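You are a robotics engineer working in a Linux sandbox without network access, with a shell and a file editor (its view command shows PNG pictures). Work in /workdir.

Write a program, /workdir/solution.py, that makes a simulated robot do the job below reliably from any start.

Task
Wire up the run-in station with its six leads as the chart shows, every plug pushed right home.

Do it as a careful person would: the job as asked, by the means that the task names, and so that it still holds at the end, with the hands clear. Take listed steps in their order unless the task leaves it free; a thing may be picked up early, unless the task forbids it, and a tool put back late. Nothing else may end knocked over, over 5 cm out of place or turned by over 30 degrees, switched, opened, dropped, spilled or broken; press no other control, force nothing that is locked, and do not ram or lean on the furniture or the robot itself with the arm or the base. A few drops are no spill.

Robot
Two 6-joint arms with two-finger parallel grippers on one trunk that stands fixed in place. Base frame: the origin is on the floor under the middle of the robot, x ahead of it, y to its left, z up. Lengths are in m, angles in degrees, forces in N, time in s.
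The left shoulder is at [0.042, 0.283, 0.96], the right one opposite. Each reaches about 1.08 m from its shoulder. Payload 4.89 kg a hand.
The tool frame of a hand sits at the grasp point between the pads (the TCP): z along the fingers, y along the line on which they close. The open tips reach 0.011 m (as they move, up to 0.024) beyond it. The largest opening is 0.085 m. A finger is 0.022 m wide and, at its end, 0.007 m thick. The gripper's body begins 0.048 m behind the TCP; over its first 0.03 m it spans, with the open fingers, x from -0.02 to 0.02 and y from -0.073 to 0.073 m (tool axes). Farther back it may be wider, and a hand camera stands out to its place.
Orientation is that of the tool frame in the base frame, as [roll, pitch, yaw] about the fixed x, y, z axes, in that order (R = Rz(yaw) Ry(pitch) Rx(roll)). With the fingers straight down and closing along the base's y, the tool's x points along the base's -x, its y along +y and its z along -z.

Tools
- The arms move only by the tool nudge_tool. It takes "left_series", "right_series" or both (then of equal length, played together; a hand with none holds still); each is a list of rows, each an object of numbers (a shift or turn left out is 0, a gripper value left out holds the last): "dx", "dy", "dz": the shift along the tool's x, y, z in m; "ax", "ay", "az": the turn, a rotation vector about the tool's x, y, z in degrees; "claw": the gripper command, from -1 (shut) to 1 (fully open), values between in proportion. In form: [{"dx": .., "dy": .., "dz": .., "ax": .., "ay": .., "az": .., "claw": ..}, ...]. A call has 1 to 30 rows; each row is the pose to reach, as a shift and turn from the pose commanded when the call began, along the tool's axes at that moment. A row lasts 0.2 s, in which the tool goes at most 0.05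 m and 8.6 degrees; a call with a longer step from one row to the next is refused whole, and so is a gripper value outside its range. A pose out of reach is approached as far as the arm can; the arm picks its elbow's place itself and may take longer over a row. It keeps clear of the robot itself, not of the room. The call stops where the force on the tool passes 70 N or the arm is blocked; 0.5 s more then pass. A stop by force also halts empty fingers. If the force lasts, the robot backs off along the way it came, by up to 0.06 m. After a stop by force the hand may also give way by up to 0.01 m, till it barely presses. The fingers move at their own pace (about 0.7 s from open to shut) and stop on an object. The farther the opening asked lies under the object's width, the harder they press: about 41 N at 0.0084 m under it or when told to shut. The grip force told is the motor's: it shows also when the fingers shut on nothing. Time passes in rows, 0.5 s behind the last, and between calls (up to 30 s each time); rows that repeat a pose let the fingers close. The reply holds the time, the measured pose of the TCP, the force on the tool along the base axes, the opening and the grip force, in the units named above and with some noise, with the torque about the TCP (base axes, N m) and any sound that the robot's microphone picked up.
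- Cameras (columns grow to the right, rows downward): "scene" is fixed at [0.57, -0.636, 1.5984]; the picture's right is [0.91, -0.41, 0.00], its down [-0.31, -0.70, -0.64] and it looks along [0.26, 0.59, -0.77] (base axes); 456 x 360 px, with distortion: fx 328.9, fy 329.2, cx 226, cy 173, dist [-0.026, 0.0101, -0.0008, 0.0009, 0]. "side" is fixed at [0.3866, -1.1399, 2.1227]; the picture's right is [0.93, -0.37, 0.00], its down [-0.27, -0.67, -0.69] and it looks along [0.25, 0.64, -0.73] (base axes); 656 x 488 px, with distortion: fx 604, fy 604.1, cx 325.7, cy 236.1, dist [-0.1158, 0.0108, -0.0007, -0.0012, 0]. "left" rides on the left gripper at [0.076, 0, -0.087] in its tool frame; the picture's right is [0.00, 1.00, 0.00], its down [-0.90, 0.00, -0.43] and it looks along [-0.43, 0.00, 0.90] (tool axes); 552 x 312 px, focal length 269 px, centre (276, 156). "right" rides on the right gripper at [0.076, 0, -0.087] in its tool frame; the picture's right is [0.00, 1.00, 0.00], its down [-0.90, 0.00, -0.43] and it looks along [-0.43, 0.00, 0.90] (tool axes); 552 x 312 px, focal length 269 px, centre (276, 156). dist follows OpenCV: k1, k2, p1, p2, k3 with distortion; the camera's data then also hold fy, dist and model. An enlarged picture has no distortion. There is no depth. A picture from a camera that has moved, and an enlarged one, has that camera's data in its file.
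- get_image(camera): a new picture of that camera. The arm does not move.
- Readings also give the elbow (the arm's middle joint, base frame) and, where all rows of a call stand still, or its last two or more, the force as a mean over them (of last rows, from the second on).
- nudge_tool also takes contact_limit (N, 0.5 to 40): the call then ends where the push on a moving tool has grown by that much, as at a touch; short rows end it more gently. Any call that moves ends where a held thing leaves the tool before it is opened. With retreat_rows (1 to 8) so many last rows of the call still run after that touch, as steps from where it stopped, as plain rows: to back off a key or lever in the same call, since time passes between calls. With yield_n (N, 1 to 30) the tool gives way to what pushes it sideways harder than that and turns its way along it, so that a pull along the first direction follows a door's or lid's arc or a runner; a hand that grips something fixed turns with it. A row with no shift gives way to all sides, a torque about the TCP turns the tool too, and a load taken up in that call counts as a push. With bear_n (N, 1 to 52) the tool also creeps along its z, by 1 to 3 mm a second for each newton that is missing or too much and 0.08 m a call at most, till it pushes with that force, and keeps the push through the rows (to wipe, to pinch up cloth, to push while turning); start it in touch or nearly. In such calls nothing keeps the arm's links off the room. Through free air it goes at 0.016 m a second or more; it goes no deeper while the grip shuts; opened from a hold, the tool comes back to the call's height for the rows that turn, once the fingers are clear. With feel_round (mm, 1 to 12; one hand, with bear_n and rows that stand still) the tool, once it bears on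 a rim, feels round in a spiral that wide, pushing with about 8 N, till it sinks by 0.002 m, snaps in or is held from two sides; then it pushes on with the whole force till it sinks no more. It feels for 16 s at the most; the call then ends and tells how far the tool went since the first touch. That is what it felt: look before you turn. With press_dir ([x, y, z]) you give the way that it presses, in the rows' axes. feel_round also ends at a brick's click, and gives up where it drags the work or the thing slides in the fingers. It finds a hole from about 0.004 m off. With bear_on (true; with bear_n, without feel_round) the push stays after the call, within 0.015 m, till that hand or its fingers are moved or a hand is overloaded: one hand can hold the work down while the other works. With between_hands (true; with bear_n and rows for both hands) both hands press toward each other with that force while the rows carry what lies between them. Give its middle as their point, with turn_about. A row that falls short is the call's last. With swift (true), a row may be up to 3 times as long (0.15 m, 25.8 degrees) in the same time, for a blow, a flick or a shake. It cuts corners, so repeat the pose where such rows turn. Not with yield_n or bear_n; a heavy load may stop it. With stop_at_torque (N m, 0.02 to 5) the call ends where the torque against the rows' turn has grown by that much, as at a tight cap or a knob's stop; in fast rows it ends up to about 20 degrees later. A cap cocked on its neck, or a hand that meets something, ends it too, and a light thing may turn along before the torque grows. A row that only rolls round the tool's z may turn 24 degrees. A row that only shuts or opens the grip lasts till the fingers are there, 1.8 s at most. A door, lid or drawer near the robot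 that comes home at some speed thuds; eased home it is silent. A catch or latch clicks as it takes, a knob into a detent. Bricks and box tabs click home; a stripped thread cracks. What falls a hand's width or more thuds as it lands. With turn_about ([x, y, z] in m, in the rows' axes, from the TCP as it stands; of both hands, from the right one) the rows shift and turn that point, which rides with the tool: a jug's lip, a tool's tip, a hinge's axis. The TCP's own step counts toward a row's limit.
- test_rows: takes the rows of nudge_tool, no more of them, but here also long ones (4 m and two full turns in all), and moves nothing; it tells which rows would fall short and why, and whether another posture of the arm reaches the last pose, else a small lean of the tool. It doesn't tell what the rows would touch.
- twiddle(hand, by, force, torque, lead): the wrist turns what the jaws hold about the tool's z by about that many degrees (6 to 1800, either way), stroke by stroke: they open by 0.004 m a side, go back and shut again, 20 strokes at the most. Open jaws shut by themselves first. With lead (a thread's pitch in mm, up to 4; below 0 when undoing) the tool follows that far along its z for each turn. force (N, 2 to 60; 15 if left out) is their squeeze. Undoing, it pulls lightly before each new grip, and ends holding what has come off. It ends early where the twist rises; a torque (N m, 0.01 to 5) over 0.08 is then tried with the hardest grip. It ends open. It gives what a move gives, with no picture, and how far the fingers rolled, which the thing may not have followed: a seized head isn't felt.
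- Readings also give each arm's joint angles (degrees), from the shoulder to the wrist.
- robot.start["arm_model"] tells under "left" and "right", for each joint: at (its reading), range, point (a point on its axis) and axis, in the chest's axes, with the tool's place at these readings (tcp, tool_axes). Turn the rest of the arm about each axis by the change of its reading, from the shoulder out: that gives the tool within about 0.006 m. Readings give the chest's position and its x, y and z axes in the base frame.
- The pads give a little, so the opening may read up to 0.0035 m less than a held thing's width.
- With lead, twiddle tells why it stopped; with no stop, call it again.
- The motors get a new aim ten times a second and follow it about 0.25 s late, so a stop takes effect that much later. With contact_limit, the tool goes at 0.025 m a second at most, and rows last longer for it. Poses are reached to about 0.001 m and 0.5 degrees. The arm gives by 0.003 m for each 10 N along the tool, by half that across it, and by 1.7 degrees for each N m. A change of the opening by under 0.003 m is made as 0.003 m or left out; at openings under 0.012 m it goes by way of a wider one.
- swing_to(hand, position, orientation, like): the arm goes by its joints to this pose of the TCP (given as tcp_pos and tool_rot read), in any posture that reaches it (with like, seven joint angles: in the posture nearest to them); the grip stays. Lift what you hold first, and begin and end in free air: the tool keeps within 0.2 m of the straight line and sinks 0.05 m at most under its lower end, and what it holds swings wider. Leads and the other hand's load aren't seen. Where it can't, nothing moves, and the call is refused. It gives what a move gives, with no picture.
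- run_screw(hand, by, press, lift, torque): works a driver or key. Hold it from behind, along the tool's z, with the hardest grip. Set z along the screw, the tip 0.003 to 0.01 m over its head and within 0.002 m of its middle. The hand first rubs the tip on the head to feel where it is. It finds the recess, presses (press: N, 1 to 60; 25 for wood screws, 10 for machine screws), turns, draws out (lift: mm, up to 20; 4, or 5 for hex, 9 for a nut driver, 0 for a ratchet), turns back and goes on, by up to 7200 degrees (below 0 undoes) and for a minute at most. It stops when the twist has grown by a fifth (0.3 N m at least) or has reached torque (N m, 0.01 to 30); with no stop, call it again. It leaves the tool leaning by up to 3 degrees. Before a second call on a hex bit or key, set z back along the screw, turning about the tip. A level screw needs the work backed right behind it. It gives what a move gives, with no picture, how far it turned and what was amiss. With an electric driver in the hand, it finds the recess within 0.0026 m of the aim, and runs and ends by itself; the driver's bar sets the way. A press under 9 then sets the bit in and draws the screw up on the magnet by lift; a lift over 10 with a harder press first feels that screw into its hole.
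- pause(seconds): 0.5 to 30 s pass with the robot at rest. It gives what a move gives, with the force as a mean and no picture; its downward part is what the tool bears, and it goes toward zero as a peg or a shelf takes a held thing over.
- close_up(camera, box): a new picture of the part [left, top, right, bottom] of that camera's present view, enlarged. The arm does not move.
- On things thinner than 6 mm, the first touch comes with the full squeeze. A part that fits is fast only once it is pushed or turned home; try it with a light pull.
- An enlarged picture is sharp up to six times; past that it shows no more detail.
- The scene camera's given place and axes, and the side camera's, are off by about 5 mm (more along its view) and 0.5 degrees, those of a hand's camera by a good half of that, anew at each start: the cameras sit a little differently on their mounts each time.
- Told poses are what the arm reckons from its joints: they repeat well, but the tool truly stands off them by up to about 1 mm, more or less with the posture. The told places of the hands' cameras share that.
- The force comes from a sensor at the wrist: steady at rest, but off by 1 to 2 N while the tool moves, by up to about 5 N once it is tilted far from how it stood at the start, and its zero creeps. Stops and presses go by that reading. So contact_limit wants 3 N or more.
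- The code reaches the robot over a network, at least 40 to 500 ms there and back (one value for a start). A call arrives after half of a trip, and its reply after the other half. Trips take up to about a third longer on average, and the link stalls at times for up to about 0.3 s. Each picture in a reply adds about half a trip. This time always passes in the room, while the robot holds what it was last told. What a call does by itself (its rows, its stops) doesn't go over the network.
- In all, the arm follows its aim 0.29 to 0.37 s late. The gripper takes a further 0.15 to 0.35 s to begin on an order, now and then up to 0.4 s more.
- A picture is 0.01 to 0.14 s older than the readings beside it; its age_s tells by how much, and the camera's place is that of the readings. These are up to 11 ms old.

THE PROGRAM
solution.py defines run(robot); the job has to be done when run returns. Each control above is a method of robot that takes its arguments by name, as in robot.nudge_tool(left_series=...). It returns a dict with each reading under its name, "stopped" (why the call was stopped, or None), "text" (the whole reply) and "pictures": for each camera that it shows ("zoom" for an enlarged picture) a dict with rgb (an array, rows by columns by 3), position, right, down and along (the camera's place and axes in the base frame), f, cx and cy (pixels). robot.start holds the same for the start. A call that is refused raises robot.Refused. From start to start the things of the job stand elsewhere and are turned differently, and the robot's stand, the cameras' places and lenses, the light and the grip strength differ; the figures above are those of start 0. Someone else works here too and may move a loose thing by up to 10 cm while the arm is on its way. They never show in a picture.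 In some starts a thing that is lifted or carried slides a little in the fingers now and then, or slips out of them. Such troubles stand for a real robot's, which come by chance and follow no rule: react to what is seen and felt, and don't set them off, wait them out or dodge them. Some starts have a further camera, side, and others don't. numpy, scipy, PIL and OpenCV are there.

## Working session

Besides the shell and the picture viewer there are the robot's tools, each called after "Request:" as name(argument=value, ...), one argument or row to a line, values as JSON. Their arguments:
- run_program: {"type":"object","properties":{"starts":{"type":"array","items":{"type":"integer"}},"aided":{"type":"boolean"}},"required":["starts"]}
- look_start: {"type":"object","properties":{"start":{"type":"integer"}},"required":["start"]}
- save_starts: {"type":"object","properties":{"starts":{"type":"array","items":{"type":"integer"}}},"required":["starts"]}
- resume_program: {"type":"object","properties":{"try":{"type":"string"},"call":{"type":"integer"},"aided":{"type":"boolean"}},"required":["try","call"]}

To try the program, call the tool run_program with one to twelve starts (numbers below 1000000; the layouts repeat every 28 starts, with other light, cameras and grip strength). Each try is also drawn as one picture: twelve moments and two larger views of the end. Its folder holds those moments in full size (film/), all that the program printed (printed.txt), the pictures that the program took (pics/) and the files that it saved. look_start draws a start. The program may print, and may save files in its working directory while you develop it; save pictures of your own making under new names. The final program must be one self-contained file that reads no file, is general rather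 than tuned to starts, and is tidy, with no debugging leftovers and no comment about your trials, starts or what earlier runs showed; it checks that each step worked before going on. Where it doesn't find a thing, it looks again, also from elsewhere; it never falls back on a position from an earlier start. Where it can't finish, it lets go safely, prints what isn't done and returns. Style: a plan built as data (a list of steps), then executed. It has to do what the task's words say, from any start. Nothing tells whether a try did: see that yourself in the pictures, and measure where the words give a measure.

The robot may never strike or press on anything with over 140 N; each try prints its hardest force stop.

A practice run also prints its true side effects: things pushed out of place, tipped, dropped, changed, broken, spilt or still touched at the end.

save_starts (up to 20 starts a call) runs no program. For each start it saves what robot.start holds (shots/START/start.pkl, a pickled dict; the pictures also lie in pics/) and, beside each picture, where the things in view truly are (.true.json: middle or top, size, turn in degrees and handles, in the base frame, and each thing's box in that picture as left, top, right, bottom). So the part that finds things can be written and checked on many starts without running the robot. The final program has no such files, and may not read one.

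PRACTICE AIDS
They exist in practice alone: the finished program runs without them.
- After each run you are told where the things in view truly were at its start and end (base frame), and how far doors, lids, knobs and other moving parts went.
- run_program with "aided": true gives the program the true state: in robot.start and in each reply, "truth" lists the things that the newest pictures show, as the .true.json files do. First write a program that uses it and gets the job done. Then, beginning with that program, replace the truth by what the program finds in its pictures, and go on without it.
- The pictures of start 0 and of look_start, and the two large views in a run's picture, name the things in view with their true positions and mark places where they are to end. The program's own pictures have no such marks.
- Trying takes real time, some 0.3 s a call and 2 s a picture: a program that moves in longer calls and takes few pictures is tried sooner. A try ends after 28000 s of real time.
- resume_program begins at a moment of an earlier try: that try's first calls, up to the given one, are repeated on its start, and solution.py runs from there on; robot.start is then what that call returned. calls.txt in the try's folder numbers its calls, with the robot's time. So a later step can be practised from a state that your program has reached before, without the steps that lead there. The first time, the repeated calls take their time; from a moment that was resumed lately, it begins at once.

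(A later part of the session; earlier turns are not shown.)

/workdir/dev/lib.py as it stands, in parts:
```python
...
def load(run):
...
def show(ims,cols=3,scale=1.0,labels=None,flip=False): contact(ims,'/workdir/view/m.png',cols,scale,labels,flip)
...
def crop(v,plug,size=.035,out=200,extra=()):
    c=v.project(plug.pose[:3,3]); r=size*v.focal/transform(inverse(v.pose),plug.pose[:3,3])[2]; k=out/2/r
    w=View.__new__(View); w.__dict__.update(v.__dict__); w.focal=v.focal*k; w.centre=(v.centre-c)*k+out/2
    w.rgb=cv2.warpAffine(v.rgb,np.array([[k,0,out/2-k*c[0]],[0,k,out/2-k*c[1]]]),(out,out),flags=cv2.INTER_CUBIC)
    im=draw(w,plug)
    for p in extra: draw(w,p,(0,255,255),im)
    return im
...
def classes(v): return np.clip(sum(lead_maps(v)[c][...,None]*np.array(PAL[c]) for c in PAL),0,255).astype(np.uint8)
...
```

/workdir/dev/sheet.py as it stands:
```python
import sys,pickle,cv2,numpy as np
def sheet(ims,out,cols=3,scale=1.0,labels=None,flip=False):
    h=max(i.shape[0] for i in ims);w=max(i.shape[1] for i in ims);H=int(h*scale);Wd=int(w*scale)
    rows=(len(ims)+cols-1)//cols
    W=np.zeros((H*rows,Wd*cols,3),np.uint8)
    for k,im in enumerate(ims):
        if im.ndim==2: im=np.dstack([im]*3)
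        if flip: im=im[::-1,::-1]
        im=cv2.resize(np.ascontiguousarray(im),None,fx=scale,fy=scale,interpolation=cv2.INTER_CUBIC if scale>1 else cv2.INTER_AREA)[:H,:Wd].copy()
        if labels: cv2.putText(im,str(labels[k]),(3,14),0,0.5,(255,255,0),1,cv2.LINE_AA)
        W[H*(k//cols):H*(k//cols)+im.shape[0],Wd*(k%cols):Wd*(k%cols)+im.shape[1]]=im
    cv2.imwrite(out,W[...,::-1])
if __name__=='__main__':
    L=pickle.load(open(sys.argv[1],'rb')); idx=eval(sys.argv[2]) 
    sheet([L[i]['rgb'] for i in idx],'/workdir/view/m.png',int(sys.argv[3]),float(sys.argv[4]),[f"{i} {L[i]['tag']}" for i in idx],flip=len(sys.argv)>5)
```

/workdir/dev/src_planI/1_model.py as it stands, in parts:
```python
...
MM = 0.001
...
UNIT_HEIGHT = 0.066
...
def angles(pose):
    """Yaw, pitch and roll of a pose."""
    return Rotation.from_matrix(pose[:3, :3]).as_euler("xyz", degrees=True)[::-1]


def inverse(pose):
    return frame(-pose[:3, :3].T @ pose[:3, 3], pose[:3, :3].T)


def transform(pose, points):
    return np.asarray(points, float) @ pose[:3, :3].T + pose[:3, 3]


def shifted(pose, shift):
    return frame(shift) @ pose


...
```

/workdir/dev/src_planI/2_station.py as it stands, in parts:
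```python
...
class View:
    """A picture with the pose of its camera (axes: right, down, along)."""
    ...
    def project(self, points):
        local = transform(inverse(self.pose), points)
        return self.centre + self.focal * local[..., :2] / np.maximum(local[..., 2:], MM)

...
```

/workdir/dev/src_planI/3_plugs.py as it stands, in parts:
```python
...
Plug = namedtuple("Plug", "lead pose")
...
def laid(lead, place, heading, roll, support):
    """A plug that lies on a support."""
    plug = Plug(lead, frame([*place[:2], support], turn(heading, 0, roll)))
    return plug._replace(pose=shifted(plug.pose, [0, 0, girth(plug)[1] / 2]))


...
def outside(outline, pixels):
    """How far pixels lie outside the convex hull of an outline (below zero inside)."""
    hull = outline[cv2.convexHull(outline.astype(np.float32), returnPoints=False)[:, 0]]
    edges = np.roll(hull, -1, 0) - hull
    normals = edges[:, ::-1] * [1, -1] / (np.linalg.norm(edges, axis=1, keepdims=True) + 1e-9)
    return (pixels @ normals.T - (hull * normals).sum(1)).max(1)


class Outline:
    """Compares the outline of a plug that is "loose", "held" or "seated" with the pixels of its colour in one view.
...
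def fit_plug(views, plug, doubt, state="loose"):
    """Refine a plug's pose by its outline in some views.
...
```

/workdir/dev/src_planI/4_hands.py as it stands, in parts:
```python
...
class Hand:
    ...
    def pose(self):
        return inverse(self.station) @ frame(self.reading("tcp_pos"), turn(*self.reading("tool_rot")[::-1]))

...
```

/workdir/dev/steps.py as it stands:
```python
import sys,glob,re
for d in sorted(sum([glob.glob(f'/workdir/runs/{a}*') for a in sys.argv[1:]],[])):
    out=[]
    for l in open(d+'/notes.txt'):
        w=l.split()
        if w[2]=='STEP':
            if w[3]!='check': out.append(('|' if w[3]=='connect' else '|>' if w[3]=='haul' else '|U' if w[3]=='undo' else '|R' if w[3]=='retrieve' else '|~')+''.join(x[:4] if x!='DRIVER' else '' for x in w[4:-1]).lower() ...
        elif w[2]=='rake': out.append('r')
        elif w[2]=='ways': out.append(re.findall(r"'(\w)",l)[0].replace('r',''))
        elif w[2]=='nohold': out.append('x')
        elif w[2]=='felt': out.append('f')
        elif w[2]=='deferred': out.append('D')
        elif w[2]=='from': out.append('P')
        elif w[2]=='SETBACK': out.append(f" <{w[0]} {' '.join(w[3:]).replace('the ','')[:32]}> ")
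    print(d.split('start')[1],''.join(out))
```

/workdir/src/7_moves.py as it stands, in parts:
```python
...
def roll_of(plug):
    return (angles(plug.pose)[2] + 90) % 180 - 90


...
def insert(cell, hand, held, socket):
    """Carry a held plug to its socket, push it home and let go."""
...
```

View /workdir/view/m.png

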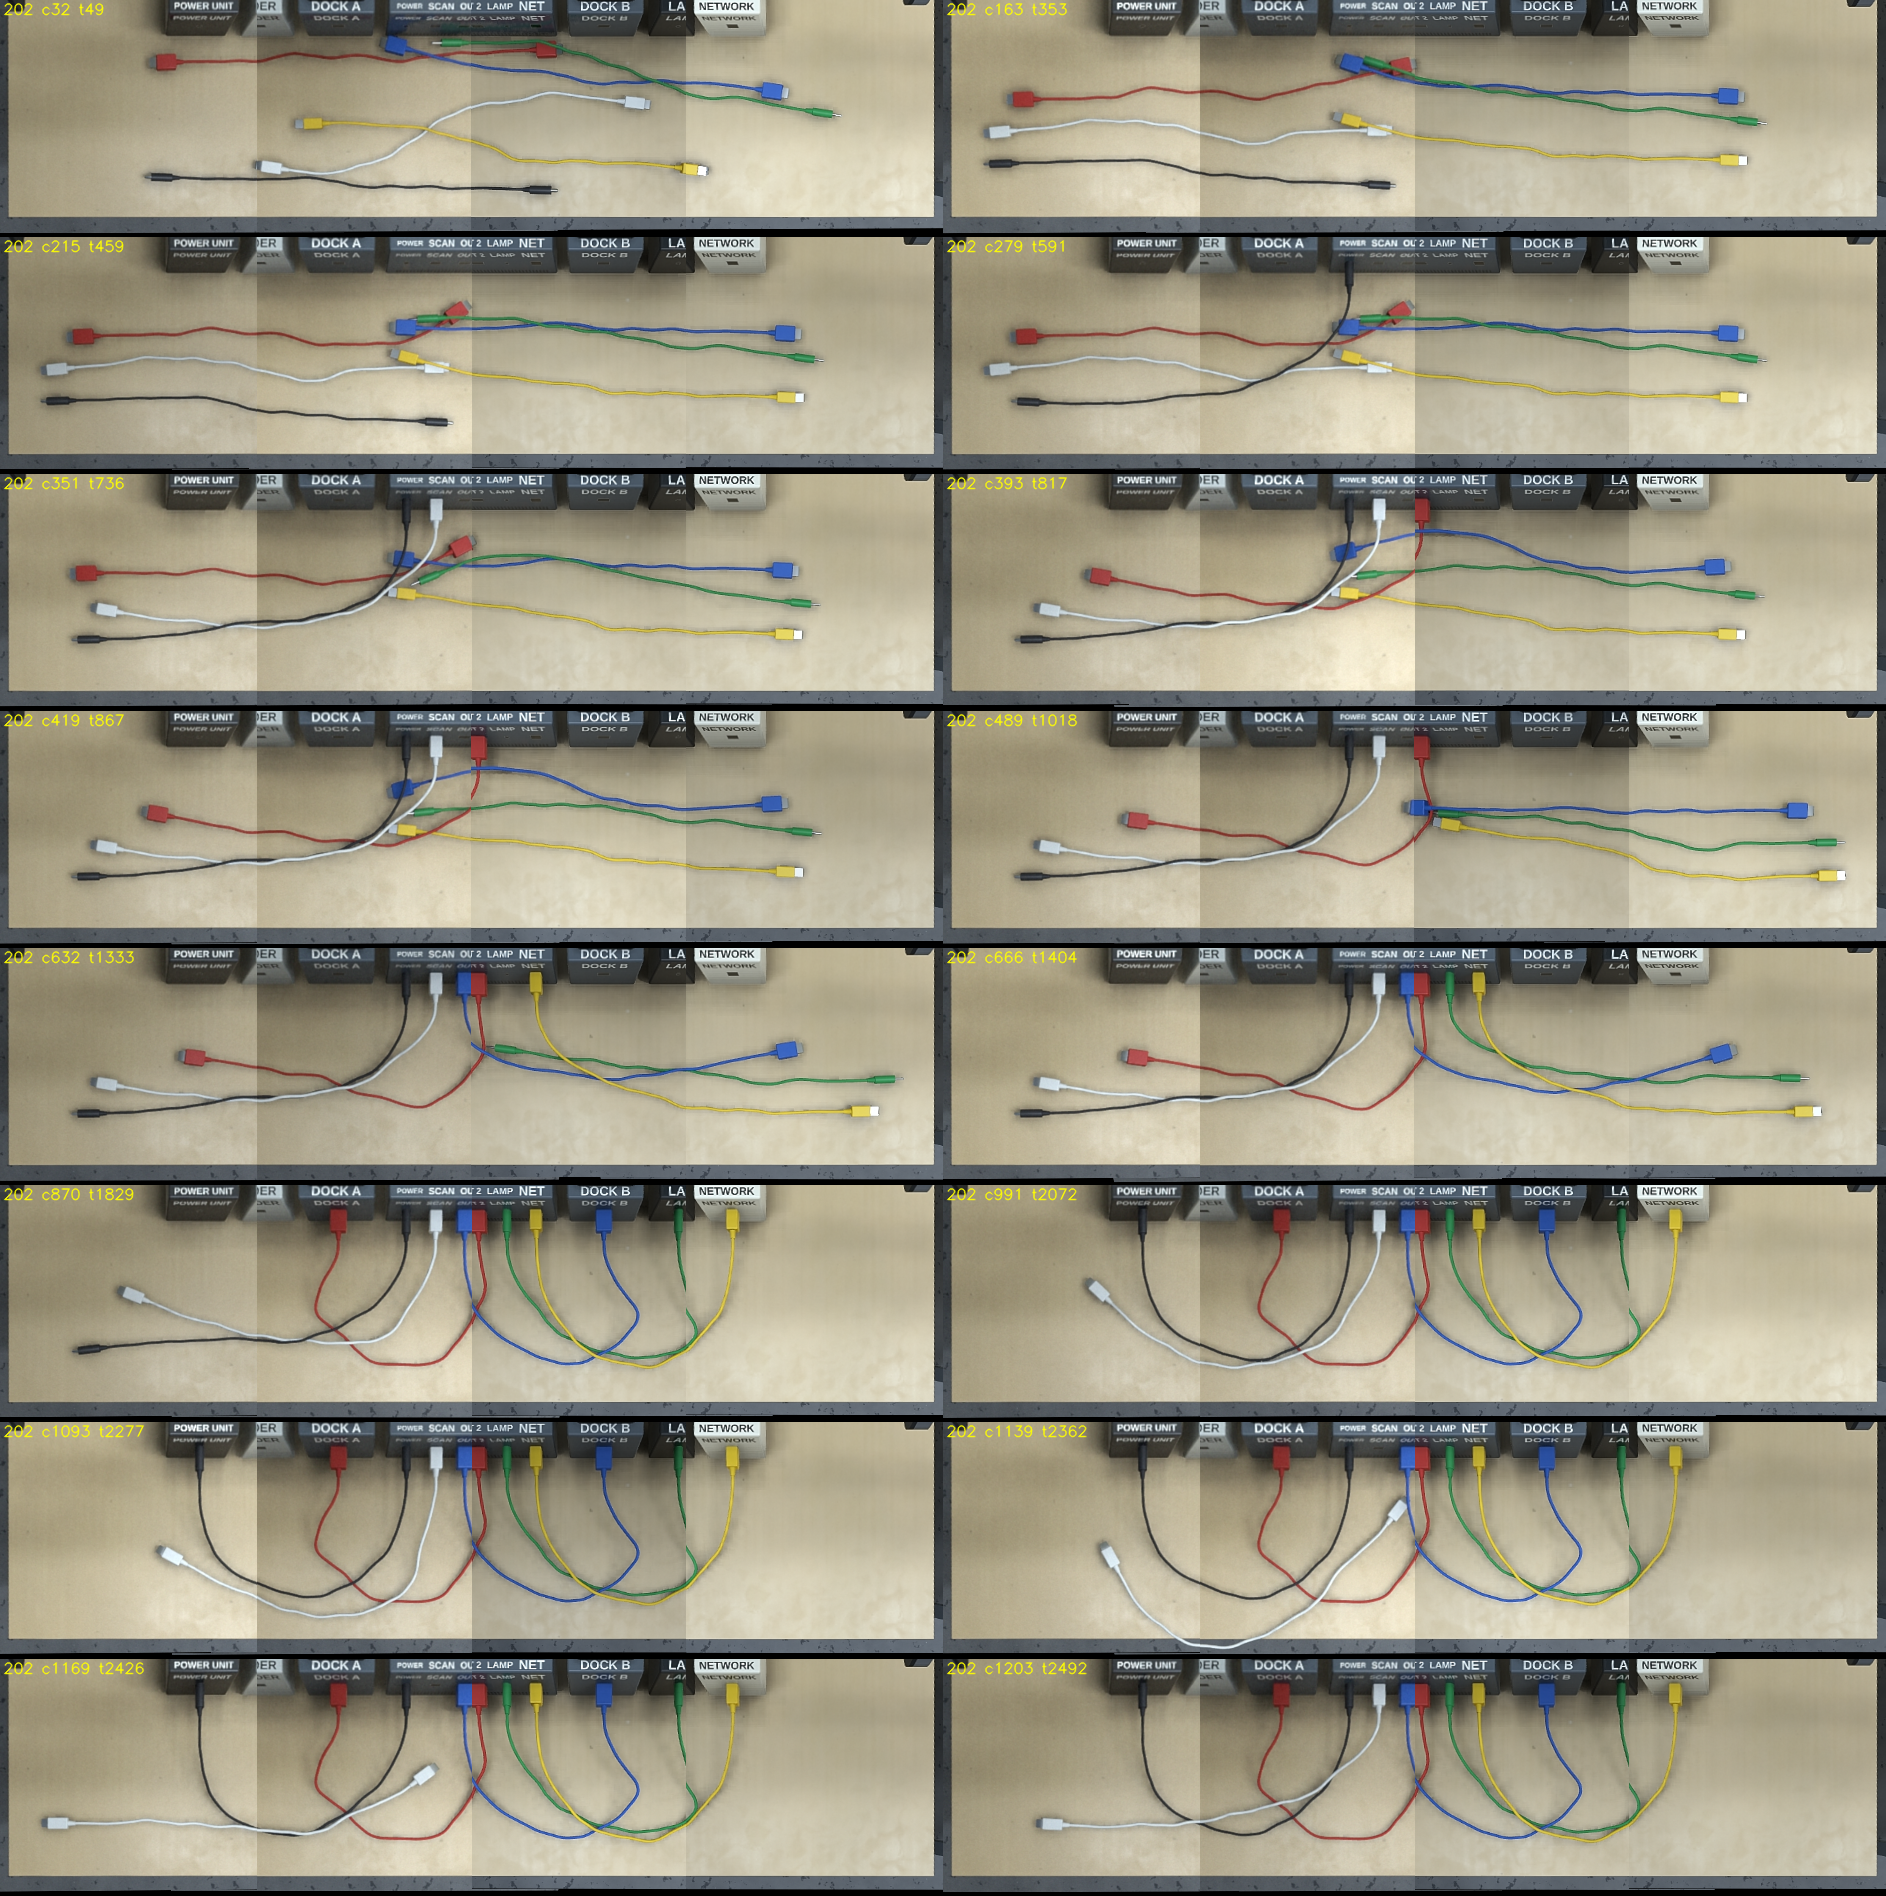

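```bash
cd /workdir/runs; python - <<'E'
import glob,re
for d in sorted(glob.glob('02[126]_*')+glob.glob('034_*')):
    try: L=open(d+'/notes.txt').read().splitlines()
    except: continue
    step=None; seq={}
    for l in L:
        w=l.split()
        if w[2]=='STEP': step=' '.join(w[3:-1])
        if w[2]=='examined' and w[3] not in('black','green'):
            a=[float(x) for x in re.findall(r'\[([^\]]*)\]',l)[1].split()]
            r=(a[2]+90)%180-90
            seq.setdefault((w[3],step),[]).append(round(r))
    for k,v in seq.items():
        if max(map(abs,v))>20: print(d[:3],d[9:],k[0],k[1],v)
E
```

```text
021 113 blue connect DRIVER OUT 1 [-58, -7]
021 118 white connect DRIVER SCAN [1, 51, 67, 57, 70, 73, 70, 62, 61, 61, 62, 63]
021 118 blue connect DRIVER OUT 1 [-5, -16, 28, -9]
021 118 blue connect DOCK B [68, 9]
021 123 white haul READER [35, -4, -1]
021 126 white draw_out DRIVER SCAN [-32, 1]
021 131 white connect DRIVER SCAN [-33, 8]
022 155 yellow draw_out DRIVER NET [1, 89]
022 155 yellow connect DRIVER NET [89, -59, -64, -89, -87, -67, -76, 13]
022 163 white connect DRIVER SCAN [4, -29, 0]
022 167 white connect READER [33, 34, 0]
026 170 yellow haul NETWORK [3, -89, -90]
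026 170 yellow connect DRIVER NET [89, 89, 90, 89, 90, 89, 89]
026 173 yellow connect DRIVER NET [-2, 46, 89, -60, 7, 89, 89, 86, 89, 90, 89, 89, 89, -80, 90, -87, -89, -1, 0, 0]
026 174 white draw_out DRIVER SCAN [50, 89, -42]
026 174 white connect DRIVER SCAN [-43, 90, -43, -2]
026 183 white haul READER [-8, 11, 35]
026 191 yellow connect DRIVER NET [-85, -5]
026 195 white connect DRIVER SCAN [-32, -2]
026 195 blue draw_out DRIVER OUT 1 [36, 34, -10]
034 201 white connect DRIVER SCAN [49, 0]
034 202 white haul READER [-9, 35]
034 202 white connect READER [37, 36, 38, 38, 37, 37, 35, 36, 35, 34, 35, 37, 38, 37, 36, -6]
034 210 white draw_out DRIVER SCAN [-30, 1]
```

```bash
cd /workdir/dev; awk '$1>=760 && $1<=900' ../runs/034_start202/notes.txt | grep -v survey | cut -c1-150 | head -50; cat lib.py | head -60
```

```text
761 v192 hover red [-1.4  0.  -0.   0.1 -0.1 -0.2] 0.17
763 v192 touch -0.5
765 v192 closed 21.2 31.1
768 v193 in hand red [ 1.5 -0.3  0.2 -0.  -1.9  0.1] 0.12 [-4.3 -0.  21.3] -9.8
770 v194 socket DOCK A [ 0.  -0.3  0.1]
773 v194 entered 2.4 [-6.6  0.2 -0. ] 9
776 v194 captive True
777 v194 pressed 26 4.2 [-1.7  0.2  0.8] 1
778 v194 pressed 18 4.3 [-1.4  0.1  0. ] 1
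779 v194 seated [-5.8  0.1 21.3] [-1.3  0.2 -0.3]
781 v194 STEP connect READER 1654.5
785 v196 examined white [-141.4  505.8    8.2] [80.6 -2.7 37.1] True 0.21
785 v196 crowding 0.0 0.0 -0.2
787 v197 ways [(-45, 'neck'), (-35, 'neck'), (2, 'body'), (2, 'body'), (7, 'body')]
791 v197 touch -0.6 2.0
793 v197 closed 7.2 30.9
793 v197 move aside white [-141.4  505.8    8.2] [-110.   500.     4.5] 81.0 roll -37
804 v199 examined white [-106.6  499.7    7.5] [75.5 -2.9 36.3] True 0.18
804 v199 crowding 0.0 0.0 -0.9
806 v200 ways [(-37, 'neck'), (-27, 'neck'), (2, 'body'), (2, 'body'), (7, 'body')]
810 v200 touch -1.0 2.0
812 v200 closed 0.0 20.9
814 v200 nohold False
818 v202 examined white [-104.8  499.5    8.6] [75.4 -3.5 37.5] True 0.22
818 v202 crowding 0.0 0.0 0.2
820 v203 ways [(-4, 'neck'), (2, 'body'), (2, 'body'), (6, 'neck'), (7, 'body')]
824 v203 touch -0.6 2.0
826 v203 closed 7.2 30.9
826 v203 move aside white [-104.8  499.5    8.6] [-80.  480.    4.5] 75.0 roll -37
837 v205 examined white [-76.7 479.1   9.4] [70.6 -4.1 38.5] True 0.24
837 v205 crowding 0.0 0.0 0.9
839 v206 ways [(-21, 'neck'), (-11, 'neck'), (2, 'body'), (2, 'body'), (7, 'body')]
843 v206 touch -0.9 2.0
845 v206 closed 0.0 21.0
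847 v206 nohold False
851 v208 examined white [-72.5 478.6   8.6] [68.4 -4.6 37.3] True 0.22
851 v208 crowding 0.0 0.0 0.2
853 v209 ways [(2, 'body'), (2, 'body'), (7, 'body'), (7, 'body'), (12, 'body')]
856 v210 hover white [-1.6 -0.4 -0.   0.  -0.  -0.1] 0.17
858 v210 touch -0.4 8.4
860 v210 closed 16.0 30.7
860 v210 move aside white [-72.5 478.6   8.6] [-105.   470.     4.5] 68.0 roll 0
867 v210 SETBACK the white plug stays entangled
877 v214 STEP connect POWER UNIT 1841.0
882 v216 examined black [-179.4  534.2    5.2] [97.4 -2.9  0. ] True 0.2
882 v216 crowding 0.0 0.0 -0.6
885 v217 hover black [ 0.6  0.6  0.   0.   0.  -0.4] 0.08
887 v217 touch -0.5
889 v217 closed 12.0 30.6
892 v218 in hand black [-0.2 -0.1  0.1  0.   3.2  0. ] 0.16 [-3.2  0.  21.8] -9.5
import glob,pickle,sys,time,os
sys.path.insert(0,'/workdir/dev')
from sheet import sheet as contact
for _f in sorted(glob.glob('/workdir/src/*.py')): exec(compile(open(_f).read(),_f,'exec'))
def note(*a): print(*a)
np.set_printoptions(precision=1,suppress=True,linewidth=200)
def load(run):
    d=run if run.startswith('/') else sorted(glob.glob(f'/workdir/runs/{run}*'))[-1]
    out=[]
    with open(d+'/views.pkl','rb') as f:
        while True:
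            try: x=pickle.load(f)
            except Exception: break
            v=View.__new__(View); v.maps=v.tone=None; v.__dict__.update(x); v.rgb=cv2.imdecode(x['rgb'],1); v.index=len(out); out.append(v)
    return out
def show(ims,cols=3,scale=1.0,labels=None,flip=False): contact(ims,'/workdir/view/m.png',cols,scale,labels,flip)
def showv(V,cols=3,scale=1.0): show([v.rgb for v in V],cols,scale,[f"{v.index} c{v.call} {v.tag.split('<')[0]}" for v in V],True)
def body_pose(t):
    c=t['name'].split()[0]; sh=SHAPES[c]
    return c, t['pose']@frame([-(sh.tip-RELIEF)/2,0,0])
def draw(v,plug,col=(255,0,255),im=None,k=1):
    im=cv2.resize(v.rgb,None,fx=k,fy=k,interpolation=cv2.INTER_CUBIC) if im is None else im
    for part in plug_parts(plug.lead):
        h=cv2.convexHull(np.int32(((v.project(transform(plug.pose,part))+.5)*k-.5)*16)); cv2.polylines(im,[h],True,col,1,cv2.LINE_AA,4)
    return im
def crop(v,plug,size=.035,out=200,extra=()):
    c=v.project(plug.pose[:3,3]); r=size*v.focal/transform(inverse(v.pose),plug.pose[:3,3])[2]; k=out/2/r
    w=View.__new__(View); w.__dict__.update(v.__dict__); w.focal=v.focal*k; w.centre=(v.centre-c)*k+out/2
    w.rgb=cv2.warpAffine(v.rgb,np.array([[k,0,out/2-k*c[0]],[0,k,out/2-k*c[1]]]),(out,out),flags=cv2.INTER_CUBIC)
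    im=draw(w,plug)
    for p in extra: draw(w,p,(0,255,255),im)
    return im
PAL=dict(black=(90,90,90),white=(255,255,255),red=(255,0,0),blue=(0,80,255),green=(0,220,0),yellow=(255,220,0))
def classes(v): return np.clip(sum(lead_maps(v)[c][...,None]*np.array(PAL[c]) for c in PAL),0,255).astype(np.uint8)
if __name__=='__main__':
    V=load(sys.argv[1]); showv([V[i] for i in eval(sys.argv[2]) if i<len(V)],int(sys.argv[3]),float(sys.argv[4]))
```

```bash
cd /workdir/dev; python - <<'E'
from lib import *
V=load('034_start202'); ims=[];lab=[]
for i,p in ((194,[-141.4,505.8,8.2,80.6]),(200,[-104.8,499.5,8.6,75.4]),(206,[-72.5,478.6,8.6,68.4])):
    views=V[i:i+2]; fits=[]
    for roll in (0,90,45,-45):
        st=laid('white',np.array(p[:3])*MM,p[3],roll,0)
        f,m=fit_plug(views,st,(0.004,0.004,0.003,8,5,10)); fits.append(f); print(i,roll,f.pose[:3,3]*1e3,angles(f.pose),round(m,3))
    for v in views:
        c=v.project(fits[0].pose[:3,3])
        ims.append(crop(v,fits[2],.03,300,[fits[0]])); lab.append(str(v.index))
        w=View.__new__(View); w.__dict__.update(v.__dict__)
        dummy=Plug('white',shifted(fits[0].pose,[0,0,0]))
        r=.03*v.focal/transform(inverse(v.pose),dummy.pose[:3,3])[2]; k=150/r
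        A=np.array([[k,0,150-k*c[0]],[0,k,150-k*c[1]]])
        ims.append(cv2.warpAffine(v.rgb,A,(300,300),flags=cv2.INTER_CUBIC)); lab.append('raw')
        ims.append(cv2.warpAffine(classes(v),A,(300,300),flags=cv2.INTER_CUBIC)); lab.append('map')
show(ims,6,1,lab,True)
E
```

```text
194 0 [-141.2  506.     6.5] [80.7 -0.5 -5.4] 0.225
194 90 [-141.5  505.9    7.9] [ 81.6  -4.9 117.7] 0.259
194 45 [-141.4  505.8    8.2] [80.7 -2.9 37.1] 0.193
194 -45 [-141.5  505.3    7.6] [ 81.   -2.5 -45.5] 0.239
200 0 [-104.6  499.4    7. ] [75.5 -1.2  1.1] 0.248
200 90 [-105.   499.3    8.3] [ 76.4  -5.9 120.7] 0.277
200 45 [-104.8  499.5    8.6] [75.4 -3.5 37.5] 0.202
200 -45 [-105.   498.9    7.9] [ 75.9  -3.9 -40.7] 0.248
206 0 [-72.6 478.2   7.8] [68.8 -4.6 19.4] 0.229
206 90 [-72.7 478.5   7.8] [ 69.4  -7.  124.1] 0.301
206 45 [-72.5 478.6   8.5] [68.4 -4.6 37.3] 0.205
206 -45 [-72.7 478.2   8.2] [ 68.3  -4.2 -22.3] 0.223
```

View /workdir/view/m.png

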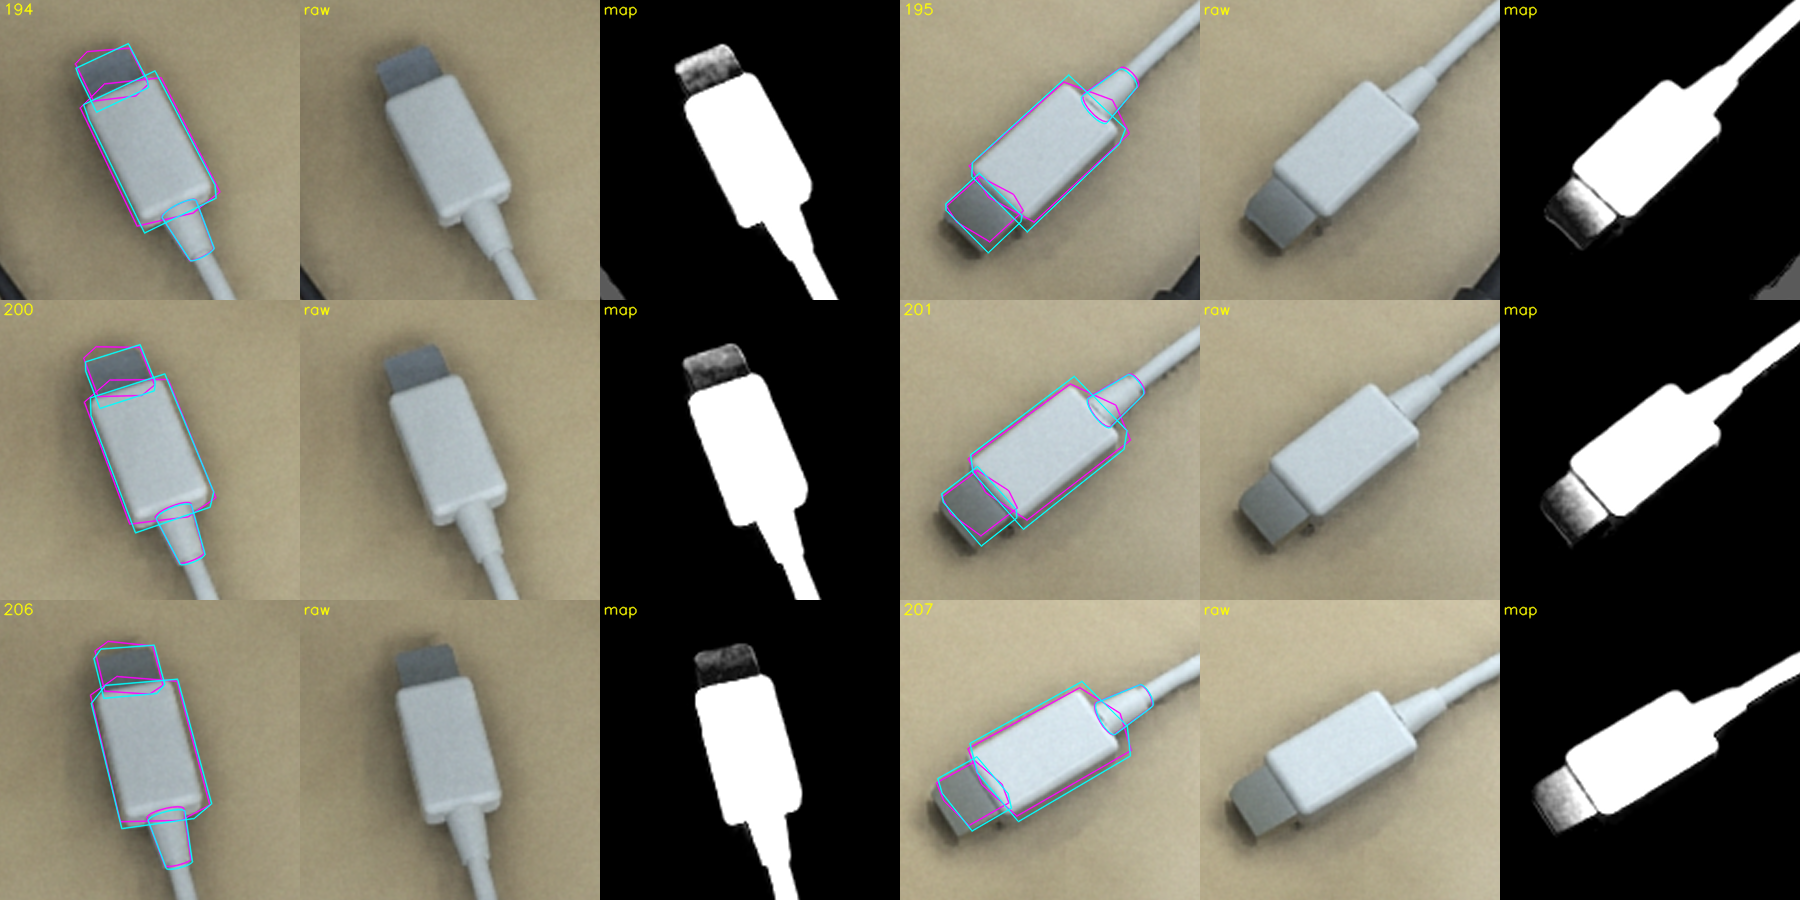

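```bash
cd /workdir/dev; nproc; cat > /tmp/wh.py <<'E'
import sys; sys.path.insert(0,'/workdir/dev')
from lib import *
import re, multiprocessing as mp
FLOOR=[None]
def distance(self, pose, pixels):
    out=[]
    for part, rounding in self.parts:
        P=transform(pose, part)
        if FLOOR[0] is not None and rounding: P[:,2]=np.maximum(P[:,2],FLOOR[0]+rounding)
        out.append(outside(self.view.project(P), pixels) / self.scale - rounding)
    return np.min(out,0)
Outline.distance=distance
def work(d):
    cv2.setNumThreads(1)
    try: V=load(d); L=open(d+'/notes.txt').read().splitlines()
    except Exception: return []
    R=[]
    for l in L:
        w=l.split()
        if w[2]=='examined' and w[3]=='white' and 'True' in l:
            p,a=[[float(x) for x in s.split()] for s in re.findall(r'\[([^\]]*)\]',l)[:2]]
            n=int(w[1][1:]); views=V[n-2:n]
            sup=UNIT_HEIGHT if p[2]>61 else 0
            res={}
            for fl in (None,2,3,4,5):
                FLOOR[0]=None if fl is None else sup+fl*MM
                fits=[]
                for roll in (0,90,45,-45):
                    f,m=fit_plug(views,laid('white',np.array(p)*MM,a[0],roll,sup),(0.004,0.004,0.003,8,5,10))
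                    fits.append((roll_of(f),(f.pose[2,3]-sup)*1e3,m,f.pose))
                res[fl]=fits
            R.append((d.split('/')[-1],n,res))
    return R
if __name__=='__main__':
    D=sorted(glob.glob('/workdir/runs/02[126]_*')+glob.glob('/workdir/runs/034_*'))
    with mp.Pool() as P: R=sum(P.map(work,D),[])
    pickle.dump(R,open('/tmp/wh.pkl','wb')); print(len(R))
E
time OMP_NUM_THREADS=1 timeout 570 python /tmp/wh.py
```

```text
2
real	9m30.016s
user	0m0.569s
sys	0m0.084s
```

```bash
cd /workdir/dev; pkill -f wh.py; sed -i 's/for fl in (None,2,3,4,5)/for fl in (None,3,5)/; s/    return R$/    pickle.dump(R,open("\/tmp\/wh_"+d.split("\/")[-1]+".pkl","wb")); return R/' /tmp/wh.py; sed -i 's/P.map(work,D)/P.map(work,D,1)/' /tmp/wh.py; (OMP_NUM_THREADS=1 OPENBLAS_NUM_THREADS=1 nohup python /tmp/wh.py > /tmp/wh.log 2>&1 &) ; sleep 500; ls /tmp/wh_* | wc -l; cat /tmp/wh.log
```

```text
48
266
```

```bash
cd /workdir/dev; python - <<'E'
import pickle,numpy as np
R=pickle.load(open('/tmp/wh.pkl','rb'))
def best(F,pen=.015): 
    i=int(np.argmin([f[2]+(pen if k else 0) for k,f in enumerate(F)])); return F[i]
for fl in (None,3,5):
    B=np.array([best(r[2][fl])[:3] for r in R]); print(fl,'n|roll|>20',(abs(B[:,0])>20).sum(),'z pct',np.percentile(B[:,1],[10,50,90]).round(1),'misfit',np.percentile(B[:,2],[10,50,90]).round(3), 'roll',np.percentile(abs(B[:,0]),[50,75]).round(1))
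for d,n,res in R:
    b=[best(res[fl]) for fl in (None,3,5)]
    if max(abs(x[0]) for x in b)>20: print(d[:3],d[9:],n,' | '.join(f"{x[0]:4.0f} z{x[1]:4.1f} m{x[2]:.3f} (flat {res[fl][0][2]:.3f})" for x,fl in zip(b,(None,3,5))))
E
```

```text
None n|roll|>20 42 z pct [4.5 6.  8.8] misfit [0.107 0.143 0.203] roll [1.6 3.9]
3 n|roll|>20 26 z pct [4.2 5.3 8.3] misfit [0.095 0.131 0.208] roll [1.7 3.7]
5 n|roll|>20 25 z pct [4.7 5.5 8. ] misfit [0.111 0.147 0.221] roll [2.4 3.7]
021 117 211    2 z 8.7 m0.149 (flat 0.149) |  -33 z 8.7 m0.143 (flat 0.169) |   -1 z 7.4 m0.152 (flat 0.152)
021 118 216   51 z10.8 m0.087 (flat 0.358) |   51 z10.8 m0.087 (flat 0.358) |   51 z10.8 m0.092 (flat 0.350)
021 118 220   67 z10.3 m0.090 (flat 0.388) |   67 z10.3 m0.090 (flat 0.388) |   69 z10.1 m0.138 (flat 0.388)
021 118 224   57 z12.0 m0.098 (flat 0.402) |   57 z12.0 m0.098 (flat 0.403) |   57 z12.0 m0.098 (flat 0.394)
021 118 228   70 z10.8 m0.097 (flat 0.375) |   70 z10.8 m0.098 (flat 0.370) |   69 z10.8 m0.113 (flat 0.381)
021 118 232   73 z11.1 m0.105 (flat 0.363) |   74 z10.7 m0.100 (flat 0.377) |   76 z 9.8 m0.101 (flat 0.386)
021 118 249   70 z10.3 m0.089 (flat 0.354) |   71 z 9.8 m0.093 (flat 0.383) |   70 z 9.9 m0.095 (flat 0.381)
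021 118 253   62 z10.3 m0.092 (flat 0.357) |   62 z10.3 m0.094 (flat 0.367) |   62 z10.4 m0.111 (flat 0.374)
021 118 257   61 z 9.1 m0.094 (flat 0.356) |   61 z 9.1 m0.100 (flat 0.368) |   62 z 9.2 m0.147 (flat 0.361)
021 118 261   61 z 9.7 m0.095 (flat 0.348) |   61 z 9.7 m0.098 (flat 0.363) |   61 z10.0 m0.120 (flat 0.357)
021 118 265   62 z 9.7 m0.094 (flat 0.348) |   62 z 9.8 m0.097 (flat 0.358) |   62 z10.2 m0.118 (flat 0.360)
021 118 307   64 z 9.1 m0.282 (flat 0.474) |   64 z 9.4 m0.282 (flat 0.488) |   64 z10.8 m0.292 (flat 0.493)
021 126 27  -32 z 8.4 m0.155 (flat 0.208) |  -32 z 8.3 m0.152 (flat 0.184) |   -6 z 6.2 m0.171 (flat 0.171)
021 131 121  -33 z 7.7 m0.139 (flat 0.155) |    2 z 5.6 m0.143 (flat 0.143) |   -1 z 5.7 m0.126 (flat 0.126)
022 155 47    3 z 6.3 m0.272 (flat 0.272) |  -56 z 5.4 m0.234 (flat 0.257) |  -54 z 6.0 m0.246 (flat 0.261)
022 163 73  -29 z 9.1 m0.135 (flat 0.152) |    2 z 6.6 m0.140 (flat 0.140) |   -0 z 6.9 m0.115 (flat 0.115)
022 167 109    2 z 6.6 m0.199 (flat 0.199) |  -38 z 9.9 m0.189 (flat 0.206) |    1 z 6.5 m0.208 (flat 0.208)
022 167 135   -7 z 7.9 m0.190 (flat 0.190) |  -31 z 8.7 m0.180 (flat 0.200) |   -1 z 6.6 m0.184 (flat 0.184)
022 167 217   33 z 8.0 m0.200 (flat 0.218) |   -7 z 5.8 m0.172 (flat 0.172) |   -0 z 5.9 m0.188 (flat 0.188)
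022 167 221   34 z 9.3 m0.247 (flat 0.266) |   -9 z 6.7 m0.235 (flat 0.235) |   -6 z 7.5 m0.231 (flat 0.231)
026 171 66    3 z 9.8 m0.152 (flat 0.152) |    3 z 9.8 m0.152 (flat 0.152) |   47 z 9.4 m0.138 (flat 0.155)
026 174 57   52 z 9.0 m0.310 (flat 0.502) |   54 z 7.3 m0.314 (flat 0.457) |   54 z 9.1 m0.316 (flat 0.440)
026 174 94   88 z 8.9 m0.263 (flat 0.302) |   90 z10.4 m0.265 (flat 0.291) |  -85 z 9.5 m0.267 (flat 0.286)
026 174 110  -43 z 8.7 m0.284 (flat 0.358) |  -43 z 8.4 m0.279 (flat 0.328) |  -46 z 8.4 m0.281 (flat 0.298)
026 174 131  -43 z 8.3 m0.294 (flat 0.405) |  -44 z 8.0 m0.290 (flat 0.336) |  -46 z 8.2 m0.292 (flat 0.346)
026 174 149   88 z 8.3 m0.271 (flat 0.324) |   90 z 9.8 m0.271 (flat 0.317) |  -85 z 9.2 m0.275 (flat 0.303)
026 174 183  -44 z 8.7 m0.298 (flat 0.397) |  -44 z 8.5 m0.295 (flat 0.341) |  -46 z 8.4 m0.294 (flat 0.345)
026 183 65   35 z 8.3 m0.161 (flat 0.188) |   -9 z 6.2 m0.158 (flat 0.158) |   -0 z 5.9 m0.173 (flat 0.173)
026 195 47   -1 z 3.2 m0.150 (flat 0.150) |    4 z 3.6 m0.226 (flat 0.226) |  -53 z 3.3 m0.249 (flat 0.280)
026 195 57  -33 z16.1 m0.173 (flat 0.217) |  -33 z16.1 m0.173 (flat 0.217) |  -33 z16.1 m0.173 (flat 0.217)
034 200 78    1 z 5.7 m0.183 (flat 0.183) |   55 z 4.9 m0.144 (flat 0.166) |   -4 z 5.5 m0.175 (flat 0.175)
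034 201 84   49 z 7.9 m0.181 (flat 0.207) |   48 z 8.1 m0.185 (flat 0.211) |   48 z 8.1 m0.202 (flat 0.224)
034 202 196   37 z 8.2 m0.193 (flat 0.225) |   -7 z 5.5 m0.184 (flat 0.184) |   -1 z 5.2 m0.186 (flat 0.186)
034 202 199   36 z 7.5 m0.166 (flat 0.209) |   -6 z 4.8 m0.151 (flat 0.151) |    0 z 4.7 m0.155 (flat 0.155)
034 202 202   37 z 8.6 m0.202 (flat 0.248) |   -8 z 6.1 m0.200 (flat 0.200) |   -4 z 6.1 m0.206 (flat 0.206)
034 202 205   39 z 9.4 m0.222 (flat 0.276) |  -10 z 6.7 m0.233 (flat 0.233) |   -7 z 7.0 m0.229 (flat 0.229)
034 202 208   37 z 8.5 m0.205 (flat 0.229) |  -10 z 6.1 m0.213 (flat 0.213) |   -3 z 5.9 m0.213 (flat 0.213)
034 202 221   37 z 9.1 m0.190 (flat 0.208) |  -10 z 6.5 m0.202 (flat 0.202) |   -5 z 6.6 m0.189 (flat 0.189)
034 202 224   35 z 8.1 m0.195 (flat 0.212) |  -11 z 6.2 m0.201 (flat 0.201) |   -4 z 5.9 m0.191 (flat 0.191)
034 202 227   36 z 8.3 m0.198 (flat 0.216) |  -11 z 6.5 m0.208 (flat 0.208) |   -5 z 6.1 m0.196 (flat 0.196)
034 202 231  -20 z 7.4 m0.212 (flat 0.212) |  -10 z 6.1 m0.198 (flat 0.198) |   -4 z 5.8 m0.186 (flat 0.186)
034 202 234   35 z 8.0 m0.190 (flat 0.213) |  -11 z 6.3 m0.197 (flat 0.197) |   -5 z 5.9 m0.191 (flat 0.191)
034 202 241   35 z 8.4 m0.194 (flat 0.210) |  -12 z 6.6 m0.202 (flat 0.202) |   -6 z 6.4 m0.186 (flat 0.186)
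034 202 245   37 z 7.8 m0.172 (flat 0.220) |   -6 z 5.2 m0.165 (flat 0.165) |    0 z 4.8 m0.169 (flat 0.169)
034 202 248   38 z 8.8 m0.195 (flat 0.246) |   -9 z 6.1 m0.199 (flat 0.199) |   -4 z 6.1 m0.201 (flat 0.201)
034 202 251   37 z 8.3 m0.192 (flat 0.225) |   -8 z 5.8 m0.197 (flat 0.197) |   -3 z 5.7 m0.198 (flat 0.198)
034 202 254   36 z 8.8 m0.194 (flat 0.213) |   -9 z 6.2 m0.206 (flat 0.206) |   -5 z 6.4 m0.198 (flat 0.198)
034 202 276   35 z 7.7 m0.161 (flat 0.199) |  -11 z 6.2 m0.175 (flat 0.175) |   45 z 6.4 m0.158 (flat 0.173)
034 206 91   -1 z 4.2 m0.181 (flat 0.181) |   -4 z 4.2 m0.210 (flat 0.210) |   53 z 4.0 m0.236 (flat 0.257)
034 210 27  -30 z 9.3 m0.190 (flat 0.239) |  -30 z 9.2 m0.172 (flat 0.215) |  -37 z 5.7 m0.179 (flat 0.219)
```

```bash
cd /workdir/runs; python - <<'E'
import glob,re
for d in sorted(glob.glob('034_*')):
    L=open(d+'/notes.txt').read().splitlines()
    for i,l in enumerate(L):
        if ' nohold' in l:
            j=i
            while ' ways ' not in L[j]: j-=1
            k=j
            while ' examined ' not in L[k]: k-=1
            if 'neck' in L[j].split(')')[0]: continue
            print(d[9:],L[k].split()[1],L[k].split()[3],' '.join(L[k+1].split()[3:]) if 'crowding' in L[k+1] else '','|',re.sub(r"[' \[\]]","",L[j].split('ways')[1])[:62],'|',' ; '.join(' '.join(x.split()[2:]) for x in L[j+1:i+1] if 'hover' not in x))
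E
cd ../dev; for r in 196 198 200 201 203 204 205 206 210 211; do python steps.py 034_start$r; done
```

```text
196 v104 blue 33.75 0.0 -1.1 | (5,body),(5,body),(10,body),(13,body),(14,body) | brushed 11.2 ; touch 10.5 8.0 ; nohold False
196 v108 blue 29.25 2.25 -0.6 | (25,body),(30,body),(38,cable),(43,cable),(45,body) | brushed 14.7 ; touch 14.8 8.1 ; nohold False
196 v113 blue  | (36,body),(44,cable),(51,rake),(56,cable),(56,rake) | brushed 9.4 ; touch 10.5 8.3 ; nohold False
198 v79 red 265.5 36.0 0.5 | (30,body),(30,body),(34,body),(38,body),(45,cable) | brushed 10.9 ; touch 11.0 8.0 ; nohold False
198 v83 red 204.75 31.5 0.4 | (41,body),(45,body),(48,cable),(63,cable),(63,body) | brushed 11.0 ; touch 11.0 8.0 ; nohold False
199 v60 black 162.0 9.0 2.1 | (18,body),(20,body),(23,body),(27,body),(34,body) | brushed 12.6 ; touch 12.7 6.3 ; nohold False
199 v153 blue 49.5 72.0 -2.2 | (8,body),(12,body),(33,cable),(35,cable),(57,body) | brushed 13.1 ; touch 11.4 8.0 ; nohold False
200 v29 green  | (12,body),(50,rake),(100,rake) | touch 0.1 5.2 ; closed 0.0 21.1 ; nohold False
201 v107 red 110.25 135.0 0.3 | (25,body),(27,body),(37,body),(68,body),(121,body) | brushed 10.3 ; touch 10.4 8.0 ; nohold False
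202 v136 yellow 281.25 6.75 0.9 | (27,body),(27,body),(27,body),(29,body),(33,body) | brushed 10.7 ; touch 10.5 9.0 ; nohold False
202 v140 yellow 263.25 0.0 -0.2 | (42,body),(43,cable),(44,body),(47,body),(47,cable) | brushed 9.9 ; touch 10.4 9.0 ; nohold False
203 v113 blue  | (9,body),(16,body),(51,rake),(56,rake),(74,cable) | brushed 11.4 ; touch 11.4 8.2 ; nohold False
203 v117 blue  | (30,body),(56,rake),(78,cable),(224,cable),(285,cable) | brushed 9.5 ; touch 11.2 8.0 ; nohold False
203 v124 blue  | (37,body),(38,cable),(65,body),(66,body),(73,body) | brushed 8.7 ; touch 7.2 8.0 ; closed 0.0 30.3 ; nohold False
206 v80 white 209.25 222.75 -1.3 | (28,body),(45,body),(45,rake),(50,rake),(67,cable) | brushed 8.8 ; touch 9.0 6.0 ; nohold False
211 v55 white  | (8,body),(9,body),(12,body),(15,body),(34,body) | brushed 9.4 ; touch 9.7 6.3 ; nohold False
211 v107 white 173.25 180.0 2.8 | (25,body),(28,body),(55,body),(59,cable),(63,cable) | brushed 9.0 ; touch 9.2 8.0 ; nohold False
211 v111 white 207.0 78.75 1.4 | (33,body),(35,body),(35,body),(58,cable),(59,body) | brushed 7.1 ; touch 7.4 6.4 ; nohold False
211 v145 yellow 258.75 0.0 -0.6 | (17,body),(20,body),(23,body),(27,body),(29,body) | brushed 11.0 ; touch 11.0 9.0 ; nohold False
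211 v149 yellow 225.0 0.0 -0.2 | (41,body),(43,body),(49,body),(54,body),(58,body) | brushed 11.4 ; touch 11.2 9.0 ; nohold False
211 v153 yellow 220.5 0.0 -0.6 | (57,body),(64,body),(69,body),(69,cable),(70,cable) | brushed 11.2 ; touch 10.9 9.0 ; nohold False
211 v190 blue 6.75 2.25 -0.3 | (17,body),(17,body),(22,body),(22,body),(27,body) | brushed 14.7 ; touch 14.4 8.1 ; nohold False
196 |>netwb|>dockbrb|>lamprb|>poweunb|>readb|>dockarb|~out1*r|powe*|scan*|net*|lamp*b|out2*|out1*bxbxbxc|dockbb|lamp|netw|docka|read|poweun
198 |>netwb|>lampb|>dockbrb|>poweunb|>readb|>dockac|~out1*rrr|~lamp*r|powe*|scan*|out2*bxbxcD|out2*cf|>netwb|~out1*rrb|net*b|lamp*|>dockbb|out1*b|dockb|lamp|netw|docka|read|poweun
200 |>netwb|>dockbb|>lampbxb|>poweunb|>readb|>dockarrb|net*|lamp*b|powe*|scan*b|out2*D|out2*b|>dockbb|out1*|dockb|lamp|netw|docka|read|poweun
201 |~lamp*b|>netwb|>lampb|>dockbb|>poweunb|>readb|>dockab|~out1*b|~out2* <255 red plug is no longer where it w> |powe*|scan*b|out2*D|out2*bxb|>netwb|>lampb|>dockbb|net*b|lamp*b|out1*b|dockb|lamp|netw|docka|read|poweun
203 |>netwb|>lampb|>dockbb|>readb|>dockab|>poweunb|~out1*r|net*|lamp*b|powe*|scan*b|out2*|>dockbb|~out1*bxbxrbx|out1*|dockb|lamp|netw|dockab|read|poweun
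204 |>netwb|>dockbb|>lamprb|>poweunb|>readb|>dockab|~out1*c|~lamp*r|~out2*r|powe*|scan*|out2*b|>netwb|net*|lamp*|out1*|dockb|lamp|netw|docka|read|poweun
205 |>netwb|>dockbb|>lampb|>readb|>dockab|>poweunb|powe*b|scan*|out2*b|net*b|lamp*|>dockbb|out1*b|dockb|lamp|netw|dockab|read|poweunb
206 |>netwb|>lampb|>dockbrb|>poweunb|>readb|>dockab|net*|powe*|scan*D|out2*D|scan*bxrcbb <369 white plug stays entangled> |>lampb|>dockbb|>readb|lamp*|out1*b|out2*|scan*|dockbb|lamp|netw|docka|read|poweunb
210 |~scan*b|>netwb|>lampb|>dockbrb|>poweunb|>readb|>dockab|~out1*rr|~lamp*r|powe*b|scan*b|lamp*b|net*|out1*|out2*f|dockb|lamp|netw|docka|read|poweun
211 |>netwb|>lampb|>dockbb|>poweunb|>dockab|>read <145 white plug is no longer where it> |>readbxb|~out1*rr|powe*|scan*D|out2*b|scan*bxbxbb|>netwb|>lampb|net*bxbxbxcc <629 yellow plug stays entangled> |>netwb|~out1*b <685 blue lead could not be carried a> |lamp*|out1*bxb|net*|dockb|lamp|netw|dockab|read|poweun
```

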